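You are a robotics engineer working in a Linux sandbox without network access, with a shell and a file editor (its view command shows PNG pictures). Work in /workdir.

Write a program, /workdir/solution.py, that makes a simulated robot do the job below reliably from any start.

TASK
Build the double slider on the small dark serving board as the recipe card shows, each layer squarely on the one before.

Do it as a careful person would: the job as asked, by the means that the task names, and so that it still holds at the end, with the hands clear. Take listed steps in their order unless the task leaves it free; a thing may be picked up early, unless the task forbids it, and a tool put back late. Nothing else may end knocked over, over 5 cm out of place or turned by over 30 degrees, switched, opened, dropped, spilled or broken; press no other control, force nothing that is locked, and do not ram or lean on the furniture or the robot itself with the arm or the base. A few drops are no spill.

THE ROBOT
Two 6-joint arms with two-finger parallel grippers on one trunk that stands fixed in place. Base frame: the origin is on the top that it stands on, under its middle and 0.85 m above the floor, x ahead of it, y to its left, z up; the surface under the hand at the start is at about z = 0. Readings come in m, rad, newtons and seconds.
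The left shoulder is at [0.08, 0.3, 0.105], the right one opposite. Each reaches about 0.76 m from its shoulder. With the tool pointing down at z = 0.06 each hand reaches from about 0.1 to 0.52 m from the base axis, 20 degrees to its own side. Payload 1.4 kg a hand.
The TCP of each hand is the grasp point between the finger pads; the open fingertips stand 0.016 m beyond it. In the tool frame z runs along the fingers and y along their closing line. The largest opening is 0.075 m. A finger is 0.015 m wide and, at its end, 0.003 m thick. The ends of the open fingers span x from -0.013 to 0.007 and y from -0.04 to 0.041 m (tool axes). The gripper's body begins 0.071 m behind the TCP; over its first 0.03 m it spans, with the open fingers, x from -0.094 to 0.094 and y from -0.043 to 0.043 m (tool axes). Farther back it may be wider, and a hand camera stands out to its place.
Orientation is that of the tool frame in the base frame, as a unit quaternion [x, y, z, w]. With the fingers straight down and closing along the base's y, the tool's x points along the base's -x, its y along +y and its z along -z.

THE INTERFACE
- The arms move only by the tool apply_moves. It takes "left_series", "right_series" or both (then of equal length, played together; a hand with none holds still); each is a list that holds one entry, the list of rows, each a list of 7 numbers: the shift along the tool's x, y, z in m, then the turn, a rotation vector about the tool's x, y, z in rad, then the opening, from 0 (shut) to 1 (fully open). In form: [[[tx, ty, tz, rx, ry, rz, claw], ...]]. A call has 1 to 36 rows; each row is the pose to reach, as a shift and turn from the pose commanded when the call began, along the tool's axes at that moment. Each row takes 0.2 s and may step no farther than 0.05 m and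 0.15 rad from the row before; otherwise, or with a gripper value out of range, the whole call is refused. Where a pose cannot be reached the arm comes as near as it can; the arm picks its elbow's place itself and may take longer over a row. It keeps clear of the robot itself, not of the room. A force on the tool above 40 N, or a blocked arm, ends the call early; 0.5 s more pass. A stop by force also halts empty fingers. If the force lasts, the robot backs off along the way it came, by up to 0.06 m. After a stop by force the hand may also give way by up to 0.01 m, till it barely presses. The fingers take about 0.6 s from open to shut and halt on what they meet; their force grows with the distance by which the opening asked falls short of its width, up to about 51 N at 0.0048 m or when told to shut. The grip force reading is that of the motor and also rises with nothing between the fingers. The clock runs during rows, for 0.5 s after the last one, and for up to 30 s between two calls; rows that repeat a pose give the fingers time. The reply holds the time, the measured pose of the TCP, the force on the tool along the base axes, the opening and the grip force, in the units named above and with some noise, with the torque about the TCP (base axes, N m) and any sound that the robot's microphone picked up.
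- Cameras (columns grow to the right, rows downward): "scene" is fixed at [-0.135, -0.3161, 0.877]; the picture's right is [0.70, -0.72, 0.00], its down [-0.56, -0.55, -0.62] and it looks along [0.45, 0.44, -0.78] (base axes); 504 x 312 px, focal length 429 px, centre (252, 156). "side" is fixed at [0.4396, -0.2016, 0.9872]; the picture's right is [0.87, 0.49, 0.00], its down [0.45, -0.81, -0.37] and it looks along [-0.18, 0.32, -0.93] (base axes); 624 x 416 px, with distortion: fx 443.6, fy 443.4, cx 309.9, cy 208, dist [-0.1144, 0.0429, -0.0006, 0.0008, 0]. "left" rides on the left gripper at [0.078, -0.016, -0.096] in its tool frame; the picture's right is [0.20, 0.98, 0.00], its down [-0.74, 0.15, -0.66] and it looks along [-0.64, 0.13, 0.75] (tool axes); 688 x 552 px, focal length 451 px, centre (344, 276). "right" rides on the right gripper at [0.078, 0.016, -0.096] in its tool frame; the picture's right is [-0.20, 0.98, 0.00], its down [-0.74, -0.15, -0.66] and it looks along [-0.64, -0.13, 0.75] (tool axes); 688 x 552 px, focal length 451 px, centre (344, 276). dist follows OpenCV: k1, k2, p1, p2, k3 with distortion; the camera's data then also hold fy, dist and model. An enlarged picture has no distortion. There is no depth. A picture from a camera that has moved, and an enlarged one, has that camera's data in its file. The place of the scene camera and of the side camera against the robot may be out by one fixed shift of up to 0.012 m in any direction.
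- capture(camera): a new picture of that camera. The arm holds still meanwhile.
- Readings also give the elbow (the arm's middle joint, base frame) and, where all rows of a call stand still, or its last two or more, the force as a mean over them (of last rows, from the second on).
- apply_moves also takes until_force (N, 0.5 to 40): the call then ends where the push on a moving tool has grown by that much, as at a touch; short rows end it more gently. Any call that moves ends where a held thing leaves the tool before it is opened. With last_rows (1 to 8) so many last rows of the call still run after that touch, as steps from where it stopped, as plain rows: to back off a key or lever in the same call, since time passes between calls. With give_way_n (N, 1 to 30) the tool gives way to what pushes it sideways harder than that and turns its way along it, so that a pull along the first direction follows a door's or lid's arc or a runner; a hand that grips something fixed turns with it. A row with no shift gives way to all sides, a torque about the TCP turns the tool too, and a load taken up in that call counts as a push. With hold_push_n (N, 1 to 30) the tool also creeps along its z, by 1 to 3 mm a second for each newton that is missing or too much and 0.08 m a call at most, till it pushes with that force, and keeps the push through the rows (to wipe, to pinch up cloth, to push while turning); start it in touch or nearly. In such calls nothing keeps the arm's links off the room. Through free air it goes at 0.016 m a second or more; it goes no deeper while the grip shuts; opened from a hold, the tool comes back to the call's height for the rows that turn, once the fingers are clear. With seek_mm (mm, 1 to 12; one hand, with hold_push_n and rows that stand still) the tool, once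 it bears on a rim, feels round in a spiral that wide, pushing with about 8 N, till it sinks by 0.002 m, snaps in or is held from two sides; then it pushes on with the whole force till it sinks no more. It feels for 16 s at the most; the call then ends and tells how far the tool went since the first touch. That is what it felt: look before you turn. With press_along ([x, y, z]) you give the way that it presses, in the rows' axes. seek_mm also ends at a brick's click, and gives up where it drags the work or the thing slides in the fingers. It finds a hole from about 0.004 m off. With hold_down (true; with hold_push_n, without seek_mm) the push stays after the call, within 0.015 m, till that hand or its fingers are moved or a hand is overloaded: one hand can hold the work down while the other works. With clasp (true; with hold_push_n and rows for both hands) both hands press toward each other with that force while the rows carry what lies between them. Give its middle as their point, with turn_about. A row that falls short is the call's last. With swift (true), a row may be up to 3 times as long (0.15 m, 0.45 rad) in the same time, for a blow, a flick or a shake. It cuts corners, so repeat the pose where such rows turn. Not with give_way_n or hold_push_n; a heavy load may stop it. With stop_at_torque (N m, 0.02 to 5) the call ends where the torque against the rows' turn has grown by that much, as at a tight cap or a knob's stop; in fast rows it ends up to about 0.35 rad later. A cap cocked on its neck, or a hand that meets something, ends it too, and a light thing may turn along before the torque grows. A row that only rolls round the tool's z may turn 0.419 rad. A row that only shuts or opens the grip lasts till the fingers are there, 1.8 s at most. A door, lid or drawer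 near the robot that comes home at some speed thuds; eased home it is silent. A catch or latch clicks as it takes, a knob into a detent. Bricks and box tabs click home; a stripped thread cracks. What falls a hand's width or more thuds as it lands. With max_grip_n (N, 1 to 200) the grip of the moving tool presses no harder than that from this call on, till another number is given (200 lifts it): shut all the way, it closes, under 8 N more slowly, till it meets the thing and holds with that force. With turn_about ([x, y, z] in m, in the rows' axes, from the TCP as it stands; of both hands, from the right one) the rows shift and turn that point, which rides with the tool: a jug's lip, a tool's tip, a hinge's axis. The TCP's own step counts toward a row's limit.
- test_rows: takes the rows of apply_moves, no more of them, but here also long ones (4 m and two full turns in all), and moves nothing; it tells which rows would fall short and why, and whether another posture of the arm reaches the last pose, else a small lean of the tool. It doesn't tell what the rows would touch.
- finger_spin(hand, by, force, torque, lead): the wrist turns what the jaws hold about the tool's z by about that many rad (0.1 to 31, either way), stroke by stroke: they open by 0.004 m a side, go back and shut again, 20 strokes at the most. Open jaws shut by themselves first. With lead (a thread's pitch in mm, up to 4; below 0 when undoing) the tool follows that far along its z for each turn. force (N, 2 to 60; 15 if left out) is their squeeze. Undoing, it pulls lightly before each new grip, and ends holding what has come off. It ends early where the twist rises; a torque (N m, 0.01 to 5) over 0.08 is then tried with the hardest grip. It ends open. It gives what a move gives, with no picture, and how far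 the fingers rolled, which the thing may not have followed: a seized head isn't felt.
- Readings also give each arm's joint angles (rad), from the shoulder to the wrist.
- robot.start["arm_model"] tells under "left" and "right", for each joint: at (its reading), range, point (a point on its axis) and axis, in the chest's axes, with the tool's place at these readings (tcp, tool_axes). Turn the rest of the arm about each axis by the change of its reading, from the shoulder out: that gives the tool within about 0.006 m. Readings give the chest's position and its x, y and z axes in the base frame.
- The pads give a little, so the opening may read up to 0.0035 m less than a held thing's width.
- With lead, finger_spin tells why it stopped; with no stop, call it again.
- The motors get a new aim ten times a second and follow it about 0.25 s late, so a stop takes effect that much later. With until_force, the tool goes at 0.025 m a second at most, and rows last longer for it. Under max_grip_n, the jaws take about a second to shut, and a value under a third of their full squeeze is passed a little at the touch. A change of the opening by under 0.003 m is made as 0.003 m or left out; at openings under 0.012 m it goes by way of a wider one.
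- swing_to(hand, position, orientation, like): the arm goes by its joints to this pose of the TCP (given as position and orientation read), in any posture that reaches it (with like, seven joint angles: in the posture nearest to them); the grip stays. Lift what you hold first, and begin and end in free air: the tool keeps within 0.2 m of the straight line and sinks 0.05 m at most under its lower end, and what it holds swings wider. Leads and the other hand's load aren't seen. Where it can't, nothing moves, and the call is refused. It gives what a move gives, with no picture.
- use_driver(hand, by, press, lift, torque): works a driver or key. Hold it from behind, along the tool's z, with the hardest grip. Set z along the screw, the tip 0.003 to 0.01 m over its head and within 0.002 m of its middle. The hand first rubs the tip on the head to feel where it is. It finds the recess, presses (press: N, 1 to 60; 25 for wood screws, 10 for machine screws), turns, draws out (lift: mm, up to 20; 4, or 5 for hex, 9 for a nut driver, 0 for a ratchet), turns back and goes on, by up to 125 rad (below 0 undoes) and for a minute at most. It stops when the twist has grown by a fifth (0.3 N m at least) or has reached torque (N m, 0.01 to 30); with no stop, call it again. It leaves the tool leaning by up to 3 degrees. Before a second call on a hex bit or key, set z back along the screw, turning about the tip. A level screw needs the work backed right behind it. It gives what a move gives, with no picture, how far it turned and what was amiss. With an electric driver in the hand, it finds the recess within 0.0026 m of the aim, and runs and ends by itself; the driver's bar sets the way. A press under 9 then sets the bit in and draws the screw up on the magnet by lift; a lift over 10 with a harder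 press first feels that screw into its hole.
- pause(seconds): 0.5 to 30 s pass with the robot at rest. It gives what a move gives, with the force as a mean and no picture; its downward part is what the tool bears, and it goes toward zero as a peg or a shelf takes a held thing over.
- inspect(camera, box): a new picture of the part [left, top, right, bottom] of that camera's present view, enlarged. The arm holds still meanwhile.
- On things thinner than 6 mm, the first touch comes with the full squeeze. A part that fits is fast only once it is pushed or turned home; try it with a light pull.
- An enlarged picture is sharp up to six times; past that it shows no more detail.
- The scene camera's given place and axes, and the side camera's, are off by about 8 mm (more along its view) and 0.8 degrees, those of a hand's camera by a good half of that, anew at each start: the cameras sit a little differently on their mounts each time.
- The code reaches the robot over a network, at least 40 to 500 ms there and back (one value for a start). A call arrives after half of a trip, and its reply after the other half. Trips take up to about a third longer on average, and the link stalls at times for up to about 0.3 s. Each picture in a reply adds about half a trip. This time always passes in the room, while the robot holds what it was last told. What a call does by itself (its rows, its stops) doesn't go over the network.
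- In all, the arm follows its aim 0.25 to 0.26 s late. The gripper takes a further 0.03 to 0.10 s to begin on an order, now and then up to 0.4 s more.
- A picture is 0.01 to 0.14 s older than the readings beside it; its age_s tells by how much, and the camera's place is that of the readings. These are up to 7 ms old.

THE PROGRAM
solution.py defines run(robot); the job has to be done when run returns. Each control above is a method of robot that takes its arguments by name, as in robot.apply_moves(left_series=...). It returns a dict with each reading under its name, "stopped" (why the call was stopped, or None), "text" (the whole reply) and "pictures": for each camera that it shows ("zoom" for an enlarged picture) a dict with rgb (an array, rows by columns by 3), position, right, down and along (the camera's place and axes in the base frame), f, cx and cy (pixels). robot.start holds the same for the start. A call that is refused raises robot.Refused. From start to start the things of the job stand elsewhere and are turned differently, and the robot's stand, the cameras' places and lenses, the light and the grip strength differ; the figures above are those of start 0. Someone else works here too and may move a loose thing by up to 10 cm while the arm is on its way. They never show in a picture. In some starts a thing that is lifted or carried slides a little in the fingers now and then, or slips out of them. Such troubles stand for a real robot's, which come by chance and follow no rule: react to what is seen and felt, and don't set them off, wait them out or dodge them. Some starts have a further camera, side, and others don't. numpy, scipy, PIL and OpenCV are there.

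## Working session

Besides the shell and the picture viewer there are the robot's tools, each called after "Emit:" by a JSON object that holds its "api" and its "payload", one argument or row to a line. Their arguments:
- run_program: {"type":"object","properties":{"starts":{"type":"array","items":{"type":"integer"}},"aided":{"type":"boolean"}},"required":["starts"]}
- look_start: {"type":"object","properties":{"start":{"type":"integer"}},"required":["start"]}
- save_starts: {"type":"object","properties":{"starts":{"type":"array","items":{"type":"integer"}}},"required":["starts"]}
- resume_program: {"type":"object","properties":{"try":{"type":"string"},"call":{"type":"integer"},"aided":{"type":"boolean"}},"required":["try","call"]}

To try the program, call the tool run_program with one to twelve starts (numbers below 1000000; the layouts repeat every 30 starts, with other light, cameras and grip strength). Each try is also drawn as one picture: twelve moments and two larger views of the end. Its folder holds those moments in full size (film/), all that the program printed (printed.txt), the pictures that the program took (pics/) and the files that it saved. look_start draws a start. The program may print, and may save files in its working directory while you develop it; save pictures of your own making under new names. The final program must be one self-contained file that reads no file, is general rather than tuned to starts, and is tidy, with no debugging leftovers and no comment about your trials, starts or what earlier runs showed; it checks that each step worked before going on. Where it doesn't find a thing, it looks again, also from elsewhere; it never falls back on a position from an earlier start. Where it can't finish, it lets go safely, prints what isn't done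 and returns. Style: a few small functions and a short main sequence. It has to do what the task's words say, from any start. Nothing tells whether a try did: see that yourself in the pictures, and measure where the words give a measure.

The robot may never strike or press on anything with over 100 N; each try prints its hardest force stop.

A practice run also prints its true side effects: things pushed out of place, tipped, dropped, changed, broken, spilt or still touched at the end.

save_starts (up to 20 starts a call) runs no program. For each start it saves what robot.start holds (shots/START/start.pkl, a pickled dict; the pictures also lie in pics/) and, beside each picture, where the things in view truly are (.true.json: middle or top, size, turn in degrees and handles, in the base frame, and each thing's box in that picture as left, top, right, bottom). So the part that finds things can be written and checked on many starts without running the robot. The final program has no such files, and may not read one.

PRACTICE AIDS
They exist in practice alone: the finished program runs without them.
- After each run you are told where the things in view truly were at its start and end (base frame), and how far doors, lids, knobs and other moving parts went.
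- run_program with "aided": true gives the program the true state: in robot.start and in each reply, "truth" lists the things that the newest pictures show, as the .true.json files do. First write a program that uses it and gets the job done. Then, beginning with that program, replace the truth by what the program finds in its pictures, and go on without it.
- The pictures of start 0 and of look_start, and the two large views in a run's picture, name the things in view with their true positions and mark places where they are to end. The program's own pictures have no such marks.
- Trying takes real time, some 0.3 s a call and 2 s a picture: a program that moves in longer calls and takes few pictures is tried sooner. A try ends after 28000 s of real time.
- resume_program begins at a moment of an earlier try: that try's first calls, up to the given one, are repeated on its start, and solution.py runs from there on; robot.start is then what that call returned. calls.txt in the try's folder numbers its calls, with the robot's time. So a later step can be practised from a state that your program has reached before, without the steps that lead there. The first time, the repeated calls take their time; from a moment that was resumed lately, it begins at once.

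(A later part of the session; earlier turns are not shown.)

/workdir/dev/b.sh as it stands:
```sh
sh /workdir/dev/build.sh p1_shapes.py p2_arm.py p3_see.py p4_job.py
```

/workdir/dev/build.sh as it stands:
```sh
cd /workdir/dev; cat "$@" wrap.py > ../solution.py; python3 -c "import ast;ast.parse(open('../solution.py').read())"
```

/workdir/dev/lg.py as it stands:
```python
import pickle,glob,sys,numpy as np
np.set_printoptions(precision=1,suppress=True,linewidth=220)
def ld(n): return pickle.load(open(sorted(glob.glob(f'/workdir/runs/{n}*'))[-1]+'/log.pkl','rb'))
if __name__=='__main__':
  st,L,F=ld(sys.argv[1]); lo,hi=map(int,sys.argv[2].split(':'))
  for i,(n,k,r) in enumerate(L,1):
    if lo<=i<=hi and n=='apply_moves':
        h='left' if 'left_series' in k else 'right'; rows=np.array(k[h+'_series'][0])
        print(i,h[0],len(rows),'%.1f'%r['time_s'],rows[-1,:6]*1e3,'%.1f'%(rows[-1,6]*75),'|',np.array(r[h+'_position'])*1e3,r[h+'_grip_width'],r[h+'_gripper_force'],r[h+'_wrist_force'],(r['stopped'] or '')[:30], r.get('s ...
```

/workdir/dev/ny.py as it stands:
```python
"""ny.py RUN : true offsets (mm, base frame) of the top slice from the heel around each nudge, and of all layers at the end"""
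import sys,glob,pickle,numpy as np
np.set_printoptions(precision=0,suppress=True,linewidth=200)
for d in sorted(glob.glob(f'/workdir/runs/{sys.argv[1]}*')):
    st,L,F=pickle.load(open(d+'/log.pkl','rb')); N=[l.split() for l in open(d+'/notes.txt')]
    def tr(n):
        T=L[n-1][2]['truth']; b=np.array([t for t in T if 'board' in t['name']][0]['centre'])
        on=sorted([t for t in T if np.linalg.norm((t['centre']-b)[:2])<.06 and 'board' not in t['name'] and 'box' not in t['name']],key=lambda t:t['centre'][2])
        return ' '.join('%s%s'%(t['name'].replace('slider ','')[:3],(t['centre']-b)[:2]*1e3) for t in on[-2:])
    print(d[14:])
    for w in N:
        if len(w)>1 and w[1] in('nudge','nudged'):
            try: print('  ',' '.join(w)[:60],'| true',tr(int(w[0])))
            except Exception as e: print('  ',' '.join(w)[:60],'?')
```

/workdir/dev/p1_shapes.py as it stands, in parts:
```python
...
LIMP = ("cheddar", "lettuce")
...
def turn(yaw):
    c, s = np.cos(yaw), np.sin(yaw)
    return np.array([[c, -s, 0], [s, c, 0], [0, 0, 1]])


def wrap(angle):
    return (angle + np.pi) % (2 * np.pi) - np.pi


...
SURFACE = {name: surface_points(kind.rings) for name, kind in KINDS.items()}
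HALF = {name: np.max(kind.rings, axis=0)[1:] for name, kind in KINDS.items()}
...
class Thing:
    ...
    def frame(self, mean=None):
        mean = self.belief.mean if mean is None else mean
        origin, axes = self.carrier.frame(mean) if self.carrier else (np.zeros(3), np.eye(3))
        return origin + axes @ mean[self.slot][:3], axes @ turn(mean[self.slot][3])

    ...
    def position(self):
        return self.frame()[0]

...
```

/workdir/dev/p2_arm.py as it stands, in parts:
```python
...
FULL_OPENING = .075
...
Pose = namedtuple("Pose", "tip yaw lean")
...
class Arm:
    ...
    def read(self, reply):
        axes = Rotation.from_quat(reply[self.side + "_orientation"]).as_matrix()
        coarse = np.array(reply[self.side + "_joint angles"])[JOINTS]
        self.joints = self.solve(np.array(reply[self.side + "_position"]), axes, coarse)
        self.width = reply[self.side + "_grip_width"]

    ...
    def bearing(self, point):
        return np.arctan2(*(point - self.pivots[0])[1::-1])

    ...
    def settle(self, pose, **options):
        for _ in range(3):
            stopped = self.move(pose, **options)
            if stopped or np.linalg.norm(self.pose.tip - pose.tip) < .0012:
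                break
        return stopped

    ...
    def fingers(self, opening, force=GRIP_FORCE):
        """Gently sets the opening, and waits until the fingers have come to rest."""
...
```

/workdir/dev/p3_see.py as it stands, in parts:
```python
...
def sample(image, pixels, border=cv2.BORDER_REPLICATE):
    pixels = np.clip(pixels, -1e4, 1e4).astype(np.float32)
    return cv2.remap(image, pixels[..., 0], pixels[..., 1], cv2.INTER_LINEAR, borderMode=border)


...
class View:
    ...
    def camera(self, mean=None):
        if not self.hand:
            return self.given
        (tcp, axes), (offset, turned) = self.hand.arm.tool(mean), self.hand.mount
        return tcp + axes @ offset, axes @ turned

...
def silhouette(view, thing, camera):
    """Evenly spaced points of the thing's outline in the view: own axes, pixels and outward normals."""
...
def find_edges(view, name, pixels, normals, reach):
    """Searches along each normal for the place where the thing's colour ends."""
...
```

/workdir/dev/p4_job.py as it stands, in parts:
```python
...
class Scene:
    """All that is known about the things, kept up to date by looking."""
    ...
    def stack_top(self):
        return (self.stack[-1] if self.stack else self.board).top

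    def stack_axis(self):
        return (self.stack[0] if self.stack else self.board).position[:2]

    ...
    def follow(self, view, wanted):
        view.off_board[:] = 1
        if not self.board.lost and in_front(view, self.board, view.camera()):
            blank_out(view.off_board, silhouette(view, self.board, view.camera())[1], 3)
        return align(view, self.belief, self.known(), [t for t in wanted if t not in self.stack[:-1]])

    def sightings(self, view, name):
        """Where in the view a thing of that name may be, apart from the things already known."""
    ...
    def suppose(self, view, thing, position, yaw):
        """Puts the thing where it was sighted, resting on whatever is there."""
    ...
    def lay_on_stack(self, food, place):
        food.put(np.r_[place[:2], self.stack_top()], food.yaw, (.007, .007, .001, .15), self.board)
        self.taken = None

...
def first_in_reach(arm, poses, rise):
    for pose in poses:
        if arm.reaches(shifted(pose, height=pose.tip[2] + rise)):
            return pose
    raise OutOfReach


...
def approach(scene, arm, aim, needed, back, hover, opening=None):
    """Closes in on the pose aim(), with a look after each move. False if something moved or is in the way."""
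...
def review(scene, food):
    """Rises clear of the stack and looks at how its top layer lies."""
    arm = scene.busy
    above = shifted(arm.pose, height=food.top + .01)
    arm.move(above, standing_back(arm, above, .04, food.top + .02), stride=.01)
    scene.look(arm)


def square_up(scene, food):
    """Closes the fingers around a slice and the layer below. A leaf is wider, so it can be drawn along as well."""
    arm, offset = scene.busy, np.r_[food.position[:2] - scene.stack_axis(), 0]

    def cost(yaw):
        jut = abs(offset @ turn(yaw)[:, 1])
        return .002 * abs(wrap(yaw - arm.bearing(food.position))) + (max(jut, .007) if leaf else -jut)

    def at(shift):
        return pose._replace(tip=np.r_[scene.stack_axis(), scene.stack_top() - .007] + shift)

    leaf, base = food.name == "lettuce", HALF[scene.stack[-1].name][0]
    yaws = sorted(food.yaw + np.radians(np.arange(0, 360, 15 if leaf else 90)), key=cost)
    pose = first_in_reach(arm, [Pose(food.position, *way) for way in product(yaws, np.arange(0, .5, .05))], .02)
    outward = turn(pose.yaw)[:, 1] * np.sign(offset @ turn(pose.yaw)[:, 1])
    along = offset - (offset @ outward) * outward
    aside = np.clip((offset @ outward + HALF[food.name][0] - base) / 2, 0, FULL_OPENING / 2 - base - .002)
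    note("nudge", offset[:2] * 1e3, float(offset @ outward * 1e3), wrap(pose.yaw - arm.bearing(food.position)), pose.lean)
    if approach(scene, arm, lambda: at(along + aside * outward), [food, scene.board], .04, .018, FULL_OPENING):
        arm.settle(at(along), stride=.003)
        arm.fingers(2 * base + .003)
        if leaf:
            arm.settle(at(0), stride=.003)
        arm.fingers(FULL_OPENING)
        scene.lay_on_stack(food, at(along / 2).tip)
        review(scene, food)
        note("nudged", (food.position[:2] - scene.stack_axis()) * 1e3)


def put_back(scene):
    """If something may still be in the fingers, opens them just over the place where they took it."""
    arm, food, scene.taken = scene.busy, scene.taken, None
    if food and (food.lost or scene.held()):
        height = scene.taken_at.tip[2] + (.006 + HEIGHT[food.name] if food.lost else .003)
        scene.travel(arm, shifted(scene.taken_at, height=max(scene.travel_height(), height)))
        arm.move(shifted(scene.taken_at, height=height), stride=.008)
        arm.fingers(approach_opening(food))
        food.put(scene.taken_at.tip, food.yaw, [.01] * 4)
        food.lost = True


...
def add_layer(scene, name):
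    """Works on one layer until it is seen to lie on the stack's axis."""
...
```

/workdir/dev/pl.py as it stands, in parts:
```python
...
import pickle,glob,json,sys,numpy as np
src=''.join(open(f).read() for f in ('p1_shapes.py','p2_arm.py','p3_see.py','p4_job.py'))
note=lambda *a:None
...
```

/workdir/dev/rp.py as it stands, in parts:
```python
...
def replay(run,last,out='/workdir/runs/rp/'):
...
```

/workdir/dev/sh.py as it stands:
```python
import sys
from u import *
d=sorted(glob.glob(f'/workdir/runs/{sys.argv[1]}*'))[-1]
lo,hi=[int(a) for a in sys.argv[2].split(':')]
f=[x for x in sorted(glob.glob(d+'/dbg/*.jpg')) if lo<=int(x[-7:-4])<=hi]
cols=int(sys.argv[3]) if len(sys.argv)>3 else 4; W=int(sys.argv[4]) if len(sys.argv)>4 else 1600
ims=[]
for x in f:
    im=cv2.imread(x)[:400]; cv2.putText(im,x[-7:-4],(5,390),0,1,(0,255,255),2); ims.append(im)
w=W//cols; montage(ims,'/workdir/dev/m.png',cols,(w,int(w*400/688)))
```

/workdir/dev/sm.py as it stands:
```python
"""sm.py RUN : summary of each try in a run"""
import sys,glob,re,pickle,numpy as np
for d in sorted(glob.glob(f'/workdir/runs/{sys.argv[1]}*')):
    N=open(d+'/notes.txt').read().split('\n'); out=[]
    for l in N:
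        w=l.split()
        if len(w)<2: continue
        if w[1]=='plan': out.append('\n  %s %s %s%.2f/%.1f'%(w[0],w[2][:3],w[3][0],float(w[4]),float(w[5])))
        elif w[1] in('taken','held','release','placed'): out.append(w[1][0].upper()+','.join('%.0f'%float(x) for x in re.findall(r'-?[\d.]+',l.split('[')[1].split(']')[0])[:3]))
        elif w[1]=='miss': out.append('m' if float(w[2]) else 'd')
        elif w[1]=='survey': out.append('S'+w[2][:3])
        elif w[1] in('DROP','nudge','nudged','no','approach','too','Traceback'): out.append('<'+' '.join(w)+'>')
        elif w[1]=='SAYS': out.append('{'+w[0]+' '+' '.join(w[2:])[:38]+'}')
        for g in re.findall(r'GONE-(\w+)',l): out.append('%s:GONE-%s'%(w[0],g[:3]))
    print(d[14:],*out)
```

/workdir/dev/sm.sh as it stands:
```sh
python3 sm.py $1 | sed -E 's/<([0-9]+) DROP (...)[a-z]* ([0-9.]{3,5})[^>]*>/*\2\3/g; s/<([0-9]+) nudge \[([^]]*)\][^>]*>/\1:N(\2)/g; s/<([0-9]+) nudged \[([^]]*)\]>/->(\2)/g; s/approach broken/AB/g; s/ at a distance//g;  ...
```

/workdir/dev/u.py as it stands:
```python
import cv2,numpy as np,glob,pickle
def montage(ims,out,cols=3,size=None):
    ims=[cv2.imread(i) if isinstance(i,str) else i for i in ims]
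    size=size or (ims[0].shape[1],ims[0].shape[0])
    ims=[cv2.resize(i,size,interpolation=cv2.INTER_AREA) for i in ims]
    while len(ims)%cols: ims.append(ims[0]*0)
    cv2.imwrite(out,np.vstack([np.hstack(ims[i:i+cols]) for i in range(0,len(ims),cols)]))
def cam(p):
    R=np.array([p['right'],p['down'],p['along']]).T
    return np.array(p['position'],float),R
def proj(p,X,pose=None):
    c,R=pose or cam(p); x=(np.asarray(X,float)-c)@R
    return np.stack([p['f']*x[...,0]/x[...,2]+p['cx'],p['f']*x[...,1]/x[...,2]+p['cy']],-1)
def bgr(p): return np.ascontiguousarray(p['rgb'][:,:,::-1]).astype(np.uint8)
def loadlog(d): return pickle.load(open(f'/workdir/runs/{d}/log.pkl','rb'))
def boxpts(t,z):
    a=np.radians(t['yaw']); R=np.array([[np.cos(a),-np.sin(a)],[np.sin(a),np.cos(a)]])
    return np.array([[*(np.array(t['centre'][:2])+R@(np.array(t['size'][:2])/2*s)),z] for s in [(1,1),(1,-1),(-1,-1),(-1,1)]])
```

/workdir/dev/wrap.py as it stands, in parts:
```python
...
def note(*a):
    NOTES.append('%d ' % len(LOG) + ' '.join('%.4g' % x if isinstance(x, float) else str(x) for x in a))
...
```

```bash
cd /workdir/dev; python3 ny.py 047 | cut -c1-130; sh sm.sh 047 | grep -o "^047.*\|[0-9]*:GONE-...\|<[0-9]* AB[^>]*>\|{[^}]*}" | tr '\n' ' '
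```

```text
047_start60
   69 nudge [-4.6 -2. ] 5.006 -0.02094 0 | true hee[ 0. -1.] let[-5. -3.]
   87 nudged [-1. 1.3] | true hee[ 0. -1.] let[-1.  1.]
   103 nudged OFF [-1.2 -7.9] [ 2.7 -3.1] | true hee[ 2. -2.] let[ 3. -3.]
   119 nudged OFF [ 3.5 -11.5] [ 5.7 -22.1] | true hee[ 2. -3.] let[  6. -20.]
   119 nudge [ 5.7 -22.1] 1.449 -0.1573 0 | true hee[ 2. -3.] let[  6. -20.]
   135 nudged [ 3.8 -20.6] | true hee[-1.  0.] let[  4. -19.]
   135 nudge [ 3.8 -20.6] 2.984 -0.1468 0 | true hee[-1.  0.] let[  4. -19.]
   150 nudged [ 5.3 -23.3] | true hee[-1.  0.] let[  5. -20.]
   150 nudge [ 5.3 -23.3] 4.274 -0.06817 0 | true hee[-1.  0.] let[  5. -20.]
   167 nudged [ 4.7 -10.8] | true hee[-1.  0.] let[  9. -24.]
047_start71
   96 nudged OFF [ 7.9 -1.4] [8. 0.2] | true hee[0. 1.] let[7. 1.]
   96 nudge [8. 0.2] 6.69 -0.004169 0.1 | true hee[0. 1.] let[7. 1.]
   111 nudged [ 0.9 -2. ] | true hee[0. 1.] let[0. 0.]
   126 nudged OFF [-7. 9.8] [-5.5 8.3] | true hee[0. 1.] let[-5.  9.]
   126 nudge [-5.5 8.3] 0.5415 0.04699 0.05 | true hee[0. 1.] let[-5.  9.]
   143 nudged [2. 1.4] | true hee[0. 1.] let[1. 3.]
   161 nudged OFF [ -0.7 -16. ] [ 1.5 11.5] | true hee[0. 1.] let[ 1. 12.]
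   161 nudge [ 1.5 11.5] 5.782 -0.2194 0.05 | true hee[0. 1.] let[ 1. 12.]
   190 nudged [-0.3 9.5] | true hee[ 2. -1.] let[ 0. 10.]
   190 nudge [-0.3 9.5] 5.038 -0.01378 0.05 | true hee[ 2. -1.] let[ 0. 10.]
   203 nudged [0.4 2.6] | true hee[ 2. -1.] let[0. 4.]
   219 nudged OFF [ 7.2 -18.7] [ 6.7 -9.9] | true hee[ 1. -1.] let[ 5. -7.]
   219 nudge [ 6.7 -9.9] 0.3603 -0.03149 0.15 | true hee[ 1. -1.] let[ 5. -7.]
   232 nudged [0.9 1.6] | true hee[1. 0.] let[0. 3.]
047_start75
   80 nudge [-8.4 -0.1] 6.462 -0.01167 0.25 | true hee[2. 1.] let[-8.  1.]
   113 nudged [ 3.6 -4.2] | true hee[4. 2.] let[ 5. -3.]
   113 nudge [ 3.6 -4.2] 0.2201 -0.05673 0.25 | true hee[4. 2.] let[ 5. -3.]
   132 nudged [1.9 0. ] | true hee[4. 2.] let[2. 2.]
   154 nudged OFF [2.8 7.5] [3. 5.6] | true hee[1. 3.] let[4. 6.]
   154 nudge [3. 5.6] 5.883 -0.04264 0.25 | true hee[1. 3.] let[4. 6.]
   179 nudged [-4.2 2.5] | true hee[0. 3.] let[-4.  4.]
   202 nudged OFF [ 9. -7.9] [ 7.4 -8.3] | true hee[1. 2.] let[ 8. -6.]
   202 nudge [ 7.4 -8.3] 0.001029 -0.003303 0.3 | true hee[1. 2.] let[ 8. -6.]
   219 nudged [ 4. -3.6] | true hee[1. 2.] let[ 4. -1.]
   219 nudge [ 4. -3.6] 0.5321 0.006398 0.25 | true hee[1. 2.] let[ 4. -1.]
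   241 nudged [1.4 3.8] | true hee[2. 5.] let[1. 6.]
   260 nudged OFF [ -5.9 -14.9] [ -4.7 -13.5] | true hee[2. 4.] let[ -3. -10.]
   260 nudge [ -4.7 -13.5] 4.37 -0.7273 0.3 | true hee[2. 4.] let[ -3. -10.]
   283 nudge [ -4.9 -16.1] 4.909 -0.704 0.3 | true hee[2. 4.] let[ -2. -11.]
   307 nudged [ 2.8 -10.3] | true hee[3. 4.] let[ 4. -6.]
   307 nudge [ 2.8 -10.3] 5.445 0.07462 0.3 | true hee[3. 4.] let[ 4. -6.]
   331 nudged [11.4 -8.4] | true hee[3. 4.] let[12. -5.]
047_start60 Shee Sboa  167:GONE-let 047_start71 Shee  161:GONE-let 047_start75 Shee  
```

```bash
cd /workdir/dev
python3 - <<'E'
s=open('p4_job.py').read()
a=s.index('def square_up('); b=s.index('def put_back(')
s=s[:a]+'''def square_up(scene, food):
    """Centres a slice between the fingers, as far as they open around both it and the layer below."""
    arm, offset = scene.busy, np.r_[food.position[:2] - scene.stack_axis(), 0]
    base, miss = HALF[scene.stack[-1].name][0], np.linalg.norm(offset)
    stroke = min(miss, FULL_OPENING - .006 - HALF[food.name][0] - base)

    def cost(yaw):
        return abs(abs(offset @ turn(yaw)[:, 1]) - stroke) + .002 * abs(wrap(yaw - arm.bearing(food.position)))

    def beside(distance):
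        centre = np.r_[scene.stack_axis(), scene.stack_top() - np.clip(.004 + .45 * miss, .007, .011)]
        return pose._replace(tip=centre + along + distance * outward)

    yaws = sorted(food.yaw + np.radians(np.arange(0, 360, 90 if food.name == "cheddar" else 10)), key=cost)
    pose = first_in_reach(arm, [Pose(food.position, *way) for way in product(yaws, np.arange(0, .5, .05))], .02)
    outward = turn(pose.yaw)[:, 1] * np.sign(offset @ turn(pose.yaw)[:, 1])
    along, edge = offset - (offset @ outward) * outward, np.max(SURFACE[food.name] @ food.frame()[1].T @ outward)
    start = np.clip((offset @ outward + edge - base) / 2, 0, FULL_OPENING / 2 - base - .0025)
    note("nudge", offset[:2] * 1e3, float(offset @ outward * 1e3), wrap(pose.yaw - arm.bearing(food.position)), pose.lean)
    if approach(scene, arm, lambda: beside(start), [food, scene.board], .04, .02, FULL_OPENING):
        arm.settle(beside(0), stride=.003)
        arm.fingers(2 * max(edge, base + .002) + .001)
        arm.fingers(FULL_OPENING)
        scene.lay_on_stack(food, beside(0).tip)
        review(scene, food)
        note("nudged", (food.position[:2] - scene.stack_axis()) * 1e3)


'''+s[b:]
open('p4_job.py','w').write(s)
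E
cat > x13.py <<'E'

exec_src = None
_place, RNG = place, []
def place(scene, food, lean):
    if not RNG: RNG.append(np.random.default_rng(int(abs(scene.robot.start['left_position'][0]) * 1e4)))
    if food.name in LIMP:
        a = RNG[0].uniform(0, 6.28); d = np.array([np.cos(a), .45 * np.sin(a)]) * RNG[0].uniform(.009, .014)
        old = scene.offset_in_hand; scene.offset_in_hand = lambda f: old(f) + np.r_[d, 0]
        note('DROP', 'mis', 0.001, d * 1e3); _place(scene, food, lean); del scene.offset_in_hand
        return
    _place(scene, food, lean)
def run(robot):
    scene = Scene(robot)
    try: add_layer(scene, 'heel'); add_layer(scene, 'lettuce')
    except GiveUp as e: print(e)
E
sh build.sh p1_shapes.py p2_arm.py p3_see.py p4_job.py x13.py
```

```text
(no output)
```

Emit:
{"api": "run_program", "payload": {
  "starts": [71,75,60,63,67,78],
  "aided": true
}}

```text
start 71: the program ran to its end; ended at 121 s after 64 calls; force stops 0; side effects: none; picture: runs/048_start71/film.png
truly, at the start (base frame, m): slider heel middle [0.272, -0.217, 0.012]; lettuce leaf middle [0.329, 0.209, 0.013], its own corners [[0.297, 0.224, 0.013], [0.314, 0.177, 0.013], [0.359, 0.194, 0.013], [0.343, 0.239, 0.013]], 100% lying open; tomato slice middle [0.244, 0.179, 0.017]; slider patty middle [0.269, -0.297, 0.011]; slider patty middle [0.36, -0.298, 0.01]; cheddar slice middle [0.271, 0.103, 0.013], its own corners [[0.237, 0.119, 0.013], [0.255, 0.069, 0.013], [0.305, 0.087, 0.013], [0.287, 0.137, 0.013]], 100% lying open; cheddar slice middle [0.356, 0.133, 0.013], its own corners [[0.321, 0.147, 0.013], [0.342, 0.099, 0.013], [0.391, 0.119, 0.013], [0.369, 0.169, 0.013]], 100% lying open; slider crown middle [0.362, -0.222, 0.015];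 serving board middle [0.317, -0.085, 0.01], turned 88.0 degrees; bun tray middle [0.315, -0.259, 0.006], turned -93.0 degrees; garnish tray middle [0.3, 0.156, 0.006], turned -71.0 degrees; recipe card middle [0.62, -0.006, 0.133], turned -103.0 degrees
truly, at the end (base frame, m): slider heel middle [0.315, -0.084, 0.028]; lettuce leaf middle [0.314, -0.081, 0.037], its own corners [[0.28, -0.074, 0.035], [0.308, -0.115, 0.036], [0.346, -0.089, 0.036], [0.32, -0.048, 0.035]], 100% lying open; tomato slice middle [0.244, 0.178, 0.017]; slider patty middle [0.269, -0.297, 0.011]; slider patty middle [0.36, -0.298, 0.01]; cheddar slice middle [0.271, 0.103, 0.013], its own corners [[0.237, 0.119, 0.013], [0.255, 0.069, 0.013], [0.305, 0.087, 0.013], [0.287, 0.137, 0.013]], 100% lying open; cheddar slice middle [0.356, 0.133, 0.013], its own corners [[0.321, 0.147, 0.013], [0.342, 0.099, 0.013], [0.391, 0.119, 0.013], [0.369, 0.169, 0.013]], 100% lying open; slider crown middle [0.362, -0.222, 0.015]; serving board middle [0.317, -0.085, 0.01], turned 88.0 degrees; bun tray middle [0.315, -0.259, 0.006], turned -93.0 degrees; garnish tray middle [0.3, 0.156, 0.006], turned -71.0 degrees; recipe card middle [0.62, -0.006, 0.133], turned -103.0 degrees

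start 75: the program ran to its end; ended at 438 s after 304 calls; force stops 0; side effects: none; picture: runs/048_start75/film.png
truly, at the start (base frame, m): slider heel middle [0.227, -0.211, 0.012]; lettuce leaf middle [0.326, 0.155, 0.013], its own corners [[0.31, 0.186, 0.013], [0.295, 0.138, 0.013], [0.341, 0.125, 0.013], [0.356, 0.171, 0.013]], 100% lying open; tomato slice middle [0.24, 0.181, 0.017]; slider patty middle [0.227, -0.291, 0.011]; slider patty middle [0.318, -0.288, 0.01]; cheddar slice middle [0.216, 0.105, 0.013], its own corners [[0.199, 0.138, 0.013], [0.183, 0.088, 0.013], [0.234, 0.072, 0.013], [0.25, 0.123, 0.013]], 100% lying open; cheddar slice middle [0.302, 0.078, 0.013], its own corners [[0.282, 0.11, 0.013], [0.27, 0.059, 0.013], [0.322, 0.046, 0.013], [0.334, 0.098, 0.013]], 100% lying open; slider crown middle [0.317, -0.212, 0.015]; serving board middle [0.39, -0.076, 0.01], turned -1.0 degrees; bun tray middle [0.271, -0.25, 0.006], turned -91.0 degrees; garnish tray middle [0.271, 0.13, 0.006], turned -107.0 degrees; recipe card middle [0.606, -0.069, 0.133], turned -82.0 degrees
truly, at the end (base frame, m): slider heel middle [0.377, -0.072, 0.028]; lettuce leaf middle [0.364, -0.082, 0.038], its own corners [[0.342, -0.055, 0.037], [0.34, -0.105, 0.03], [0.384, -0.108, 0.036], [0.389, -0.06, 0.046]], 100% lying open; tomato slice middle [0.238, 0.181, 0.017]; slider patty middle [0.227, -0.291, 0.011]; slider patty middle [0.318, -0.288, 0.01]; cheddar slice middle [0.215, 0.105, 0.013], its own corners [[0.197, 0.138, 0.013], [0.182, 0.087, 0.013], [0.233, 0.072, 0.013], [0.248, 0.123, 0.013]], 100% lying open; cheddar slice middle [0.301, 0.079, 0.013], its own corners [[0.281, 0.11, 0.013], [0.269, 0.059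, 0.013], [0.321, 0.047, 0.013], [0.333, 0.099, 0.013]], 100% lying open; slider crown middle [0.317, -0.212, 0.015]; serving board middle [0.39, -0.076, 0.01], turned -1.0 degrees; bun tray middle [0.271, -0.25, 0.006], turned -91.0 degrees; garnish tray middle [0.27, 0.13, 0.006], turned -107.0 degrees; recipe card middle [0.606, -0.069, 0.133], turned -82.0 degrees
the lettuce will not sit squarely on the stack

start 60: the program ran to its end; ended at 195 s after 113 calls; force stops 0; side effects: none; picture: runs/048_start60/film.png
truly, at the start (base frame, m): slider heel middle [0.273, -0.113, 0.012]; lettuce leaf middle [0.398, 0.252, 0.013], its own corners [[0.375, 0.279, 0.013], [0.372, 0.229, 0.013], [0.42, 0.226, 0.013], [0.423, 0.275, 0.013]], 100% lying open; tomato slice middle [0.308, 0.258, 0.017]; slider patty middle [0.274, -0.193, 0.011]; slider patty middle [0.365, -0.189, 0.01]; cheddar slice middle [0.303, 0.178, 0.013], its own corners [[0.278, 0.206, 0.013], [0.275, 0.154, 0.013], [0.328, 0.15, 0.013], [0.331, 0.203, 0.013]], 100% lying open; cheddar slice middle [0.393, 0.172, 0.013], its own corners [[0.366, 0.199, 0.013], [0.367, 0.146, 0.013], [0.42, 0.146, 0.013], [0.42, 0.199, 0.013]], 100% lying open; slider crown middle [0.363, -0.113, 0.015]; serving board middle [0.204, 0.026, 0.01], turned -15.0 degrees; garnish tray middle [0.351, 0.215, 0.006], turned -94.0 degrees; bun tray middle [0.318, -0.152, 0.006], turned -90.0 degrees; recipe card middle [0.606, 0.115, 0.133], turned -99.0 degrees
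truly, at the end (base frame, m): slider heel middle [0.204, 0.026, 0.028]; lettuce leaf middle [0.209, 0.024, 0.037], its own corners [[0.178, 0.041, 0.036], [0.195, -0.007, 0.034], [0.238, 0.009, 0.034], [0.224, 0.055, 0.035]], 100% lying open; tomato slice middle [0.309, 0.258, 0.017]; slider patty middle [0.274, -0.193, 0.011]; slider patty middle [0.365, -0.189, 0.01]; cheddar slice middle [0.303, 0.178, 0.013], its own corners [[0.279, 0.206, 0.013], [0.275, 0.154, 0.013], [0.328, 0.15, 0.013], [0.332, 0.203, 0.013]], 100% lying open; cheddar slice middle [0.393, 0.172, 0.013], its own corners [[0.367, 0.199, 0.013], [0.367, 0.146, 0.013], [0.42, 0.146, 0.013], [0.42, 0.199, 0.013]], 100% lying open; slider crown middle [0.363, -0.113, 0.015]; serving board middle [0.204, 0.026, 0.01], turned -15.0 degrees; bun tray middle [0.318, -0.152, 0.006], turned -90.0 degrees; garnish tray middle [0.351, 0.215, 0.006], turned -94.0 degrees; recipe card middle [0.606, 0.115, 0.133], turned -99.0 degrees

start 63: the program ran to its end; ended at 195 s after 125 calls; force stops 0; side effects: none; picture: runs/048_start63/film.png
truly, at the start (base frame, m): slider heel middle [0.27, -0.221, 0.012]; lettuce leaf middle [0.3, 0.167, 0.013], its own corners [[0.274, 0.191, 0.013], [0.277, 0.141, 0.013], [0.324, 0.145, 0.013], [0.322, 0.193, 0.013]], 100% lying open; tomato slice middle [0.21, 0.163, 0.017]; slider patty middle [0.273, -0.302, 0.011]; slider patty middle [0.365, -0.295, 0.01]; cheddar slice middle [0.214, 0.083, 0.013], its own corners [[0.186, 0.108, 0.013], [0.189, 0.055, 0.013], [0.242, 0.057, 0.013], [0.239, 0.111, 0.013]], 100% lying open; cheddar slice middle [0.304, 0.088, 0.013], its own corners [[0.275, 0.111, 0.013], [0.281, 0.058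, 0.013], [0.334, 0.064, 0.013], [0.327, 0.118, 0.013]], 100% lying open; slider crown middle [0.36, -0.219, 0.015]; serving board middle [0.333, -0.062, 0.01], turned -174.0 degrees; bun tray middle [0.316, -0.259, 0.006], turned -88.0 degrees; garnish tray middle [0.257, 0.125, 0.006], turned -87.0 degrees; recipe card middle [0.582, -0.012, 0.133], turned -75.0 degrees
truly, at the end (base frame, m): lettuce leaf middle [0.332, -0.056, 0.037], its own corners [[0.298, -0.053, 0.035], [0.332, -0.091, 0.037], [0.366, -0.058, 0.036], [0.333, -0.022, 0.034]], 100% lying open; tomato slice middle [0.21, 0.163, 0.017]; slider patty middle [0.273, -0.302, 0.011]; slider patty middle [0.365, -0.295, 0.01]; cheddar slice middle [0.215, 0.083, 0.013], its own corners [[0.187, 0.108, 0.013], [0.189, 0.055, 0.013], [0.243, 0.057, 0.013], [0.24, 0.111, 0.013]], 100% lying open; cheddar slice middle [0.304, 0.088, 0.013], its own corners [[0.275, 0.11, 0.013], [0.282, 0.058, 0.013], [0.334, 0.064, 0.013], [0.328, 0.118, 0.013]], 100% lying open; slider crown middle [0.36, -0.219, 0.015]; serving board middle [0.333, -0.062, 0.01], turned -174.0 degrees; bun tray middle [0.316, -0.259, 0.006], turned -88.0 degrees; garnish tray middle [0.257, 0.125, 0.006], turned -87.0 degrees; recipe card middle [0.582, -0.012, 0.133], turned -75.0 degrees

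start 67: the program ran to its end; ended at 220 s after 102 calls; force stops 0; side effects: none; picture: runs/048_start67/film.png
truly, at the start (base frame, m): slider heel middle [0.278, -0.222, 0.012]; lettuce leaf middle [0.317, 0.185, 0.013], its own corners [[0.292, 0.21, 0.013], [0.294, 0.159, 0.013], [0.342, 0.161, 0.013], [0.34, 0.21, 0.013]], 100% lying open; tomato slice middle [0.228, 0.182, 0.017]; slider patty middle [0.277, -0.303, 0.011]; slider patty middle [0.369, -0.301, 0.01]; cheddar slice middle [0.23, 0.102, 0.013], its own corners [[0.202, 0.128, 0.013], [0.204, 0.075, 0.013], [0.257, 0.076, 0.013], [0.256, 0.13, 0.013]], 100% lying open; cheddar slice middle [0.32, 0.105, 0.013], its own corners [[0.291, 0.129, 0.013], [0.296, 0.076, 0.013], [0.349, 0.081, 0.013], [0.344, 0.134, 0.013]], 100% lying open; slider crown middle [0.369, -0.225, 0.015]; serving board middle [0.274, -0.064, 0.01], turned 104.0 degrees; bun tray middle [0.322, -0.263, 0.006], turned -92.0 degrees; garnish tray middle [0.274, 0.144, 0.006], turned -88.0 degrees; recipe card middle [0.653, -0.033, 0.133], turned -90.0 degrees
truly, at the end (base frame, m): slider heel middle [0.275, -0.064, 0.028]; lettuce leaf middle [0.269, -0.062, 0.037], its own corners [[0.235, -0.054, 0.034], [0.263, -0.096, 0.035], [0.301, -0.07, 0.037], [0.275, -0.029, 0.035]], 100% lying open; tomato slice middle [0.228, 0.183, 0.017]; slider patty middle [0.277, -0.303, 0.011]; slider patty middle [0.369, -0.301, 0.01]; cheddar slice middle [0.23, 0.103, 0.013], its own corners [[0.203, 0.128, 0.013], [0.204, 0.075, 0.013], [0.258, 0.076, 0.013], [0.256, 0.13, 0.013]], 100% lying open; cheddar slice middle [0.32, 0.105, 0.013], its own corners [[0.291, 0.129, 0.013], [0.296, 0.076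, 0.013], [0.349, 0.081, 0.013], [0.344, 0.134, 0.013]], 100% lying open; slider crown middle [0.369, -0.225, 0.015]; serving board middle [0.274, -0.064, 0.01], turned 104.0 degrees; bun tray middle [0.322, -0.263, 0.006], turned -92.0 degrees; garnish tray middle [0.274, 0.144, 0.006], turned -89.0 degrees; recipe card middle [0.653, -0.033, 0.133], turned -90.0 degrees

start 78: the program ran to its end; ended at 212 s after 139 calls; force stops 0; side effects: none; picture: runs/048_start78/film.png
truly, at the start (base frame, m): slider heel middle [0.243, -0.22, 0.012]; lettuce leaf middle [0.312, 0.167, 0.013], its own corners [[0.293, 0.196, 0.013], [0.284, 0.146, 0.013], [0.331, 0.139, 0.013], [0.34, 0.186, 0.013]], 100% lying open; tomato slice middle [0.224, 0.183, 0.017]; slider patty middle [0.245, -0.3, 0.011]; slider patty middle [0.336, -0.296, 0.01]; cheddar slice middle [0.21, 0.104, 0.013], its own corners [[0.188, 0.135, 0.013], [0.179, 0.083, 0.013], [0.231, 0.073, 0.013], [0.241, 0.125, 0.013]], 100% lying open; cheddar slice middle [0.298, 0.088, 0.013], its own corners [[0.275, 0.117, 0.013], [0.269, 0.065, 0.013], [0.322, 0.058, 0.013], [0.328, 0.112, 0.013]], 100% lying open; slider crown middle [0.333, -0.22, 0.015]; serving board middle [0.347, -0.068, 0.01], turned 12.0 degrees; bun tray middle [0.288, -0.259, 0.006], turned -89.0 degrees; garnish tray middle [0.261, 0.135, 0.006], turned -100.0 degrees; recipe card middle [0.567, -0.091, 0.133], turned -99.0 degrees
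truly, at the end (base frame, m): slider heel middle [0.346, -0.068, 0.028]; lettuce leaf middle [0.348, -0.069, 0.037], its own corners [[0.313, -0.066, 0.035], [0.346, -0.103, 0.035], [0.381, -0.072, 0.035], [0.349, -0.035, 0.036]], 100% lying open; tomato slice middle [0.223, 0.183, 0.017]; slider patty middle [0.245, -0.3, 0.011]; slider patty middle [0.336, -0.296, 0.01]; cheddar slice middle [0.209, 0.104, 0.013], its own corners [[0.188, 0.135, 0.013], [0.179, 0.083, 0.013], [0.231, 0.073, 0.013], [0.24, 0.125, 0.013]], 100% lying open; cheddar slice middle [0.298, 0.088, 0.013], its own corners [[0.274, 0.117, 0.013], [0.269, 0.065, 0.013], [0.322, 0.059, 0.013], [0.328, 0.112, 0.013]], 100% lying open; slider crown middle [0.333, -0.22, 0.015]; serving board middle [0.347, -0.068, 0.01], turned 12.0 degrees; bun tray middle [0.288, -0.259, 0.006], turned -89.0 degrees; garnish tray middle [0.261, 0.135, 0.006], turned -100.0 degrees; recipe card middle [0.567, -0.091, 0.133], turned -99.0 degrees
```

```bash
cd /workdir/dev; python3 ny.py 048 | cut -c1-120; sh sm.sh 048 | grep -o "^048.*\|[0-9]*:GONE-...\|<[0-9]* AB[^>]*>\|{[^}]*}" | tr '\n' ' '
```

```text
048_start60
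   70 nudge [-10.2 -7.1] 9.32 -0.5554 0 | true hee[0. 0.] let[-11.  -6.]
   82 nudged [ -4.7 -11.8] | true hee[0. 0.] let[ -4. -10.]
   82 nudge [ -4.7 -11.8] 8.136 -0.1349 0 | true hee[0. 0.] let[ -4. -10.]
   100 nudged [ 4.4 -10.2] | true hee[0. 0.] let[ 4. -8.]
   100 nudge [ 4.4 -10.2] 8.771 0.8362 0 | true hee[0. 0.] let[ 4. -8.]
   113 nudged [ 6.3 -2.2] | true hee[0. 0.] let[ 5. -2.]
048_start63
   85 nudge [-13.1 5.3] 9.091 -0.1461 0.05 | true hee[0. 1.] let[-13.   5.]
   106 nudged [-8.3 7.6] | true hee[0. 1.] let[-9.  8.]
   106 nudge [-8.3 7.6] 8.931 -0.7257 0.05 | true hee[0. 1.] let[-9.  8.]
   125 nudged [-0.1 5.4] | true hee[0. 1.] let[-1.  6.]
048_start67
   87 nudge [-7.7 -1.9] 7.622 0.00455 0.05 | true hee[1. 0.] let[-8.  0.]
   102 nudged [-4.5 1.7] | true hee[1. 0.] let[-5.  2.]
048_start71
048_start75
   88 nudge [-15.9 5.7] 7.669 0.04854 0.2 | true hee[ 1. -1.] let[-19.   4.]
   107 nudged [-10.9 11.6] | true hee[ 1. -1.] let[-16.  16.]
   107 nudge [-10.9 11.6] 8.753 0.61 0.2 | true hee[ 1. -1.] let[-16.  16.]
   123 nudged [-24.7 7.4] | true hee[ 1. -1.] let[-23.   8.]
   123 nudge [-24.7 7.4] 10.38 0.1682 0.15 | true hee[ 1. -1.] let[-23.   8.]
   148 nudged [-21.2 17.9] | true hee[ 1. -1.] let[-22.  18.]
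   148 nudge [-21.2 17.9] 9.162 0.4906 0.15 | true hee[ 1. -1.] let[-22.  18.]
   163 nudged [-29.3 12.4] | true hee[ 1. -1.] let[-26.  12.]
   163 nudge [-29.3 12.4] 8.796 0.754 0.1 | true hee[ 1. -1.] let[-26.  12.]
   179 nudged [-32.2 4.6] | true hee[ 1. -1.] let[-27.   4.]
   179 nudge [-32.2 4.6] 8.52 0.4817 0.15 | true hee[ 1. -1.] let[-27.   4.]
   206 nudged [-31.9 9.8] | true hee[ 1. -1.] let[-27.   7.]
   206 nudge [-31.9 9.8] 9.796 0.286 0.15 | true hee[ 1. -1.] let[-27.   7.]
   223 nudged [-28.8 19.4] | true hee[ 1. -1.] let[-25.  17.]
   223 nudge [-28.8 19.4] 5.949 0.09753 0.1 | true hee[ 1. -1.] let[-25.  17.]
   238 nudged [-24.9 24.4] | true hee[ 1. -1.] let[-22.  21.]
   238 nudge [-24.9 24.4] 6.509 0.26 0.1 | true hee[ 1. -1.] let[-22.  21.]
   259 nudged [-30.5 21.6] | true hee[ 1. -1.] let[-26.  19.]
   287 nudge [-24.8 6.2] 11.05 -0.4434 0 | true hee[-14.   8.] let[-27.   4.]
   304 nudged [-26.3 -4.8] | true hee[-13.   4.] let[-26.  -6.]
048_start78
   98 nudge [ 7.9 -7. ] 8.416 -0.7531 0.25 | true hee[-1.  0.] let[ 6. -6.]
   120 nudged [ 2.4 -7. ] | true hee[-1.  0.] let[ 1. -5.]
   120 nudge [ 2.4 -7. ] 7.081 0.9547 0.25 | true hee[-1.  0.] let[ 1. -5.]
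   139 nudged [ 2.3 -0.8] | true hee[-1.  0.] let[ 1. -1.]
048_start60 Shee Sboa  048_start63 Shee Sboa  048_start67 Shee Sboa Sgli Sboa Sgli Sboa Sgli Sboa Sgli Sboa  048_start71 Shee  048_start75 Shee  287:GONE-let <287 AB 0.012> 048_start78 Shee Sboa  
```

```bash
cd /workdir/dev; awk '$1<=22' ../runs/048_start67/notes.txt | grep -v "fill 0" | cut -c1-130 | head -40; python3 sh.py 048_start67 0:22 4 1400; cp m.png m1.png; awk '$1<=14' ../runs/046_start62/notes.txt | grep -v "fill 0" | cut -c1-130 | head -24
```

```text
2 survey heel [ 278. -222.    4.]
5     try board 0.37875554 [ 276. -102.    0.] 0.23 0.23/0.69
5     try heel 0.98914 [ 288. -218.    4.] 1.00 1.00/1.00
5     try patty 0.98118055 [ 290. -298.    4.] 1.00 1.00/0.96
5     try crown 0.85594296 [ 378. -214.    4.] 1.00 1.00/1.00
5     try patty 0.37490273 [ 384. -282.    4.] 1.00 1.00/0.34
5     try tray 0.5563693 [ 330. -260.    0.] 0.96 0.96/0.84 0.67 0.67/0.82
5     try tray 0.45574293 [ 282. -252.    0.] 0.00 0.00/0.34 0.08 0.08/0.39
5     try tray 0.4526352 [ 274. -264.    0.] 0.40 0.40/0.09 0.43 0.43/0.19
5   look r hee 1.00/1.00 pat 1.00/0.96 cro 1.00/1.00 tra 0.96/0.84
7 survey board [276. -62.   0.]
9     try board 0.68447465 [276. -62.   0.] 0.61 0.61/0.95
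9     try tray 0.48673522 [ 326. -188.    0.] 0.28 0.28/0.56 0.32 0.32/0.58
9     try tray 0.39268404 [ 304. -178.    0.] 0.30 0.30/0.55 0.20 0.20/0.44
9   look r cro 0.97/1.00 hee 0.69/1.00 pat 1.00/0.11 tra 0.77/0.39
9 survey glimpse [276. -62.   0.]
11     try board 0.69446766 [276. -62.   0.] 0.59 0.59/0.93
11     try cheddar 0.44727182 [312. 100.  12.] 1.00 1.00/0.50
11     try tray 0.45915854 [ 322. -186.    0.] 0.16 0.16/0.45 0.25 0.25/0.44
11     try tray 0.37701806 [ 310. -178.    0.] 0.27 0.27/0.47 0.27 0.27/0.56
11     try tray 0.36785346 [258. 118.   0.] 0.95 0.95/0.44 0.83 0.83/0.32
11   look r cro 0.88/1.00 hee 0.50/1.00 tra 0.70/0.36 che 1.00/0.50
14 survey board [276. -62.   0.]
16     try board 0.70372707 [274. -62.   0.] 0.66 0.66/0.94
16     try tray 0.4490777 [ 322. -186.    0.] 0.15 0.15/0.45 0.28 0.28/0.48
16     try tray 0.39064345 [262. 118.   0.] 0.95 0.95/0.45 0.83 0.83/0.33
16   look r cro 0.88/1.00 hee 0.47/1.00 che 1.00/0.46 tra 0.94/0.33 tra 0.95/0.45
16 survey glimpse [274. -62.   0.]
18     try board 0.7269602 [272. -64.   0.] 0.53 0.53/0.95
18   look r cro 0.78/1.00 hee 0.41/1.00 che 1.00/0.50 tra 0.94/0.31 tra 0.93/0.48
18 survey board [308.8 324.8  64.1]
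22     try lettuce 0.90940326 [306. 184.  12.] 0.98 0.98/0.75
22   look l tra 0.96/0.17 let 0.98/0.75
22 survey glimpse [272. -64.   0.]
2 survey heel [456.  42.   4.]
5     try patty 0.43462706 [358.  84.   4.] 0.28 0.28/1.00
5   look l
8 survey heel [454.  42.   4.]
10     try patty 0.44676706 [360.  86.   4.] 0.39 0.39/1.00
10   look l
10 survey heel [308.7 324.9  64. ]
12   look l
12 survey heel [290.2 202.5  64. ]
14   look l
14 survey heel [215.3 104.1  64. ]
```

View /workdir/dev/m1.png

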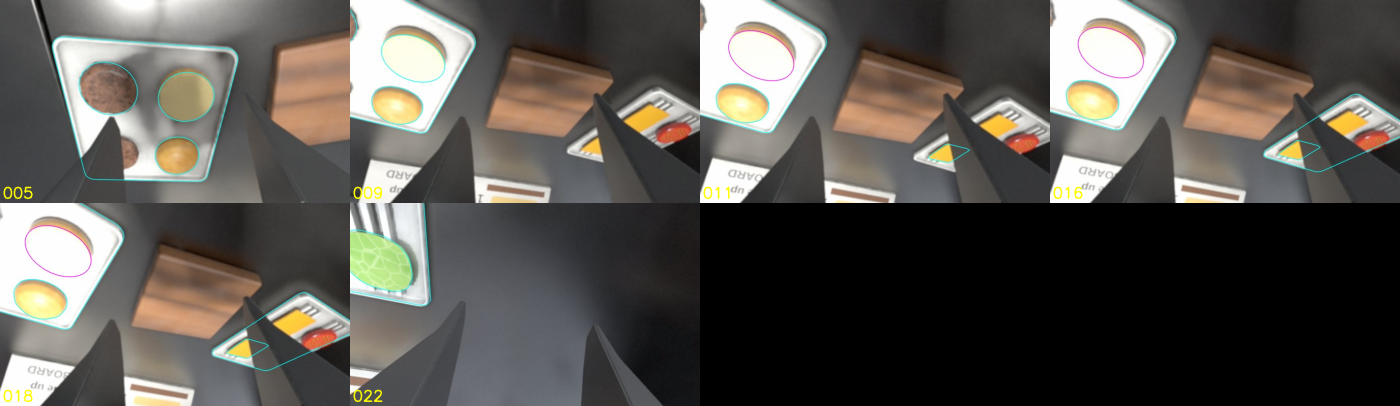

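```bash
cd /workdir/dev; awk '$1>22 && $1<=60' ../runs/048_start67/notes.txt | grep "board\|boa " | cut -c1-110 | head -16; cat > bv.py <<'E'
import sys,rp
from rp import *
run,n=sys.argv[1],int(sys.argv[2]); V=[]
rp.debug=lambda w,v,s,g={}:V.__setitem__(slice(0,1),[(v,s)])
sc=replay(run,n,'/tmp/rp_x/'); view,sup=V[-1]; b=sc.board; b.lost=True
c=sc.sightings(view,'board')[0]; sc.suppose(view,b,c.position,c.yaw); s=sc.follow(view,[b])[b]; print(s,b.position,b.yaw)
pts,px,nr=silhouette(view,b,view.camera()); steps=np.arange(-8,9); lines=px[:,None]+nr[:,None]*steps[:,None]; rgb=sample(view.rgb,lines)
rel=(np.linalg.norm(rgb[:,2:]-rgb[:,:-2],axis=-1)/(rgb[:,1:-1].mean(-1)+8)).max(1); print((rel*100).round())
found,gap=find_edges(view,'board',px,nr,7); im=(255*(np.clip(view.rgb[:,:,::-1],0,255)/255)**.6).astype(np.uint8).copy(); im=cv2.resize(im,None,fx=2,fy=2)
for p,q,f,g in zip(px,nr,found,gap):
    cv2.circle(im,tuple((p*2).astype(int)),2,(255,255,0),-1); cv2.circle(im,tuple(((p+q*g)*2).astype(int)),2,(0,255,0) if f else (0,0,255),-1)
lo=np.maximum(px.min(0)*2-50,0).astype(int); hi=(px.max(0)*2+50).astype(int); cv2.imwrite('m.png',im[lo[1]:hi[1],lo[0]:hi[0]])
E
python3 bv.py 048_start67 9
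```

```text
25     try board 0.7165569 [280. -62.   0.] 0.52 0.52/0.95
25 survey board [290.3 202.4  64.1]
31     try board 0.71698153 [278. -62.   0.] 0.52 0.52/0.95
31 survey board [215.4 104.   64.1]
34     try board 0.57783854 [272. -50.   0.] 0.81 0.81/0.53
34   look l tom 0.98/1.00 che 1.00/0.72 che 1.00/1.00 let 0.97/0.78 tra 0.88/0.80 boa 0.81/0.53
38   look r cro 1.00/0.67 boa 0.97/0.21 hee 0.91/1.00 pat 0.94/1.00 tra 0.96/0.72 pat 0.96/0.48
41   look r cro 1.00/0.46 boa 0.96/0.15 hee 1.00/1.00 pat 0.89/0.62 pat 1.00/0.53 tra 0.98/0.34
43   look r cro 1.00/0.47 boa 1.00/0.12 hee 1.00/1.00 pat 0.95/0.61 pat 1.00/0.56 tra 0.98/0.34
45   look r cro 1.00/0.42 boa 1.00/0.07 hee 0.94/0.99 pat 0.95/0.31 pat 1.00/0.50 tra 0.84/0.31
48   look r hee 1.00/0.70 cro 1.00/0.33 boa 0.95/0.13 pat 0.97/0.60 pat 0.97/1.00 tra 0.83/0.68
50   look r hee 1.00/0.70 cro 1.00/0.19 boa 0.89/0.67 tra 1.00/0.14 tra 0.78/0.13
52   look r hee 1.00/0.70 boa 1.00/0.57 tra 0.89/0.11
54   look r hee 1.00/0.70 boa 1.00/0.56 tra 0.85/0.08
57   look r hee 1.00/1.00 boa 1.00/0.76 che 0.92/0.32 tra 1.00/0.09 tra 0.92/0.17
Support(fit=np.float64(0.6086956521739131), cover=np.float64(0.9484536082474226)) [ 0.3 -0.1 -0. ] 0.2540934384755615
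[109. 107. 110. 108.  98.   8.  22.  48. 110. 112. 104.  91.  94.  94.  83.  79.  79.  75.  71.  70.  67.  53.  54.  59.  59.  58.  55.  53.  53.  50.  53.  53.  46.  47.  50.  45.  48.  47.  47.
  50.  50.  49.  44.  32.  34.  44.  45.  58.  61.  57.  53.  53.  52.  34.  32.  46.  38.  31.  29.  32.  35.  31.  33.  35.  45.  28.  48.  82.  95.  86.  82.  93. 108. 115. 118. 126. 120. 124.
 106. 112. 122. 120. 114. 113. 108. 104.  91.  91.  73.  70.  60.  57.  57.  61.  48.  54.  66.]
```

View /workdir/dev/m.png

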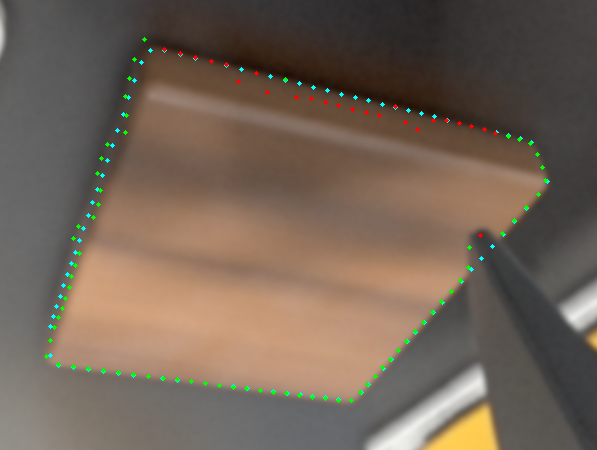

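```bash
cd /workdir/dev; sh b.sh
```

```text
(no output)
```

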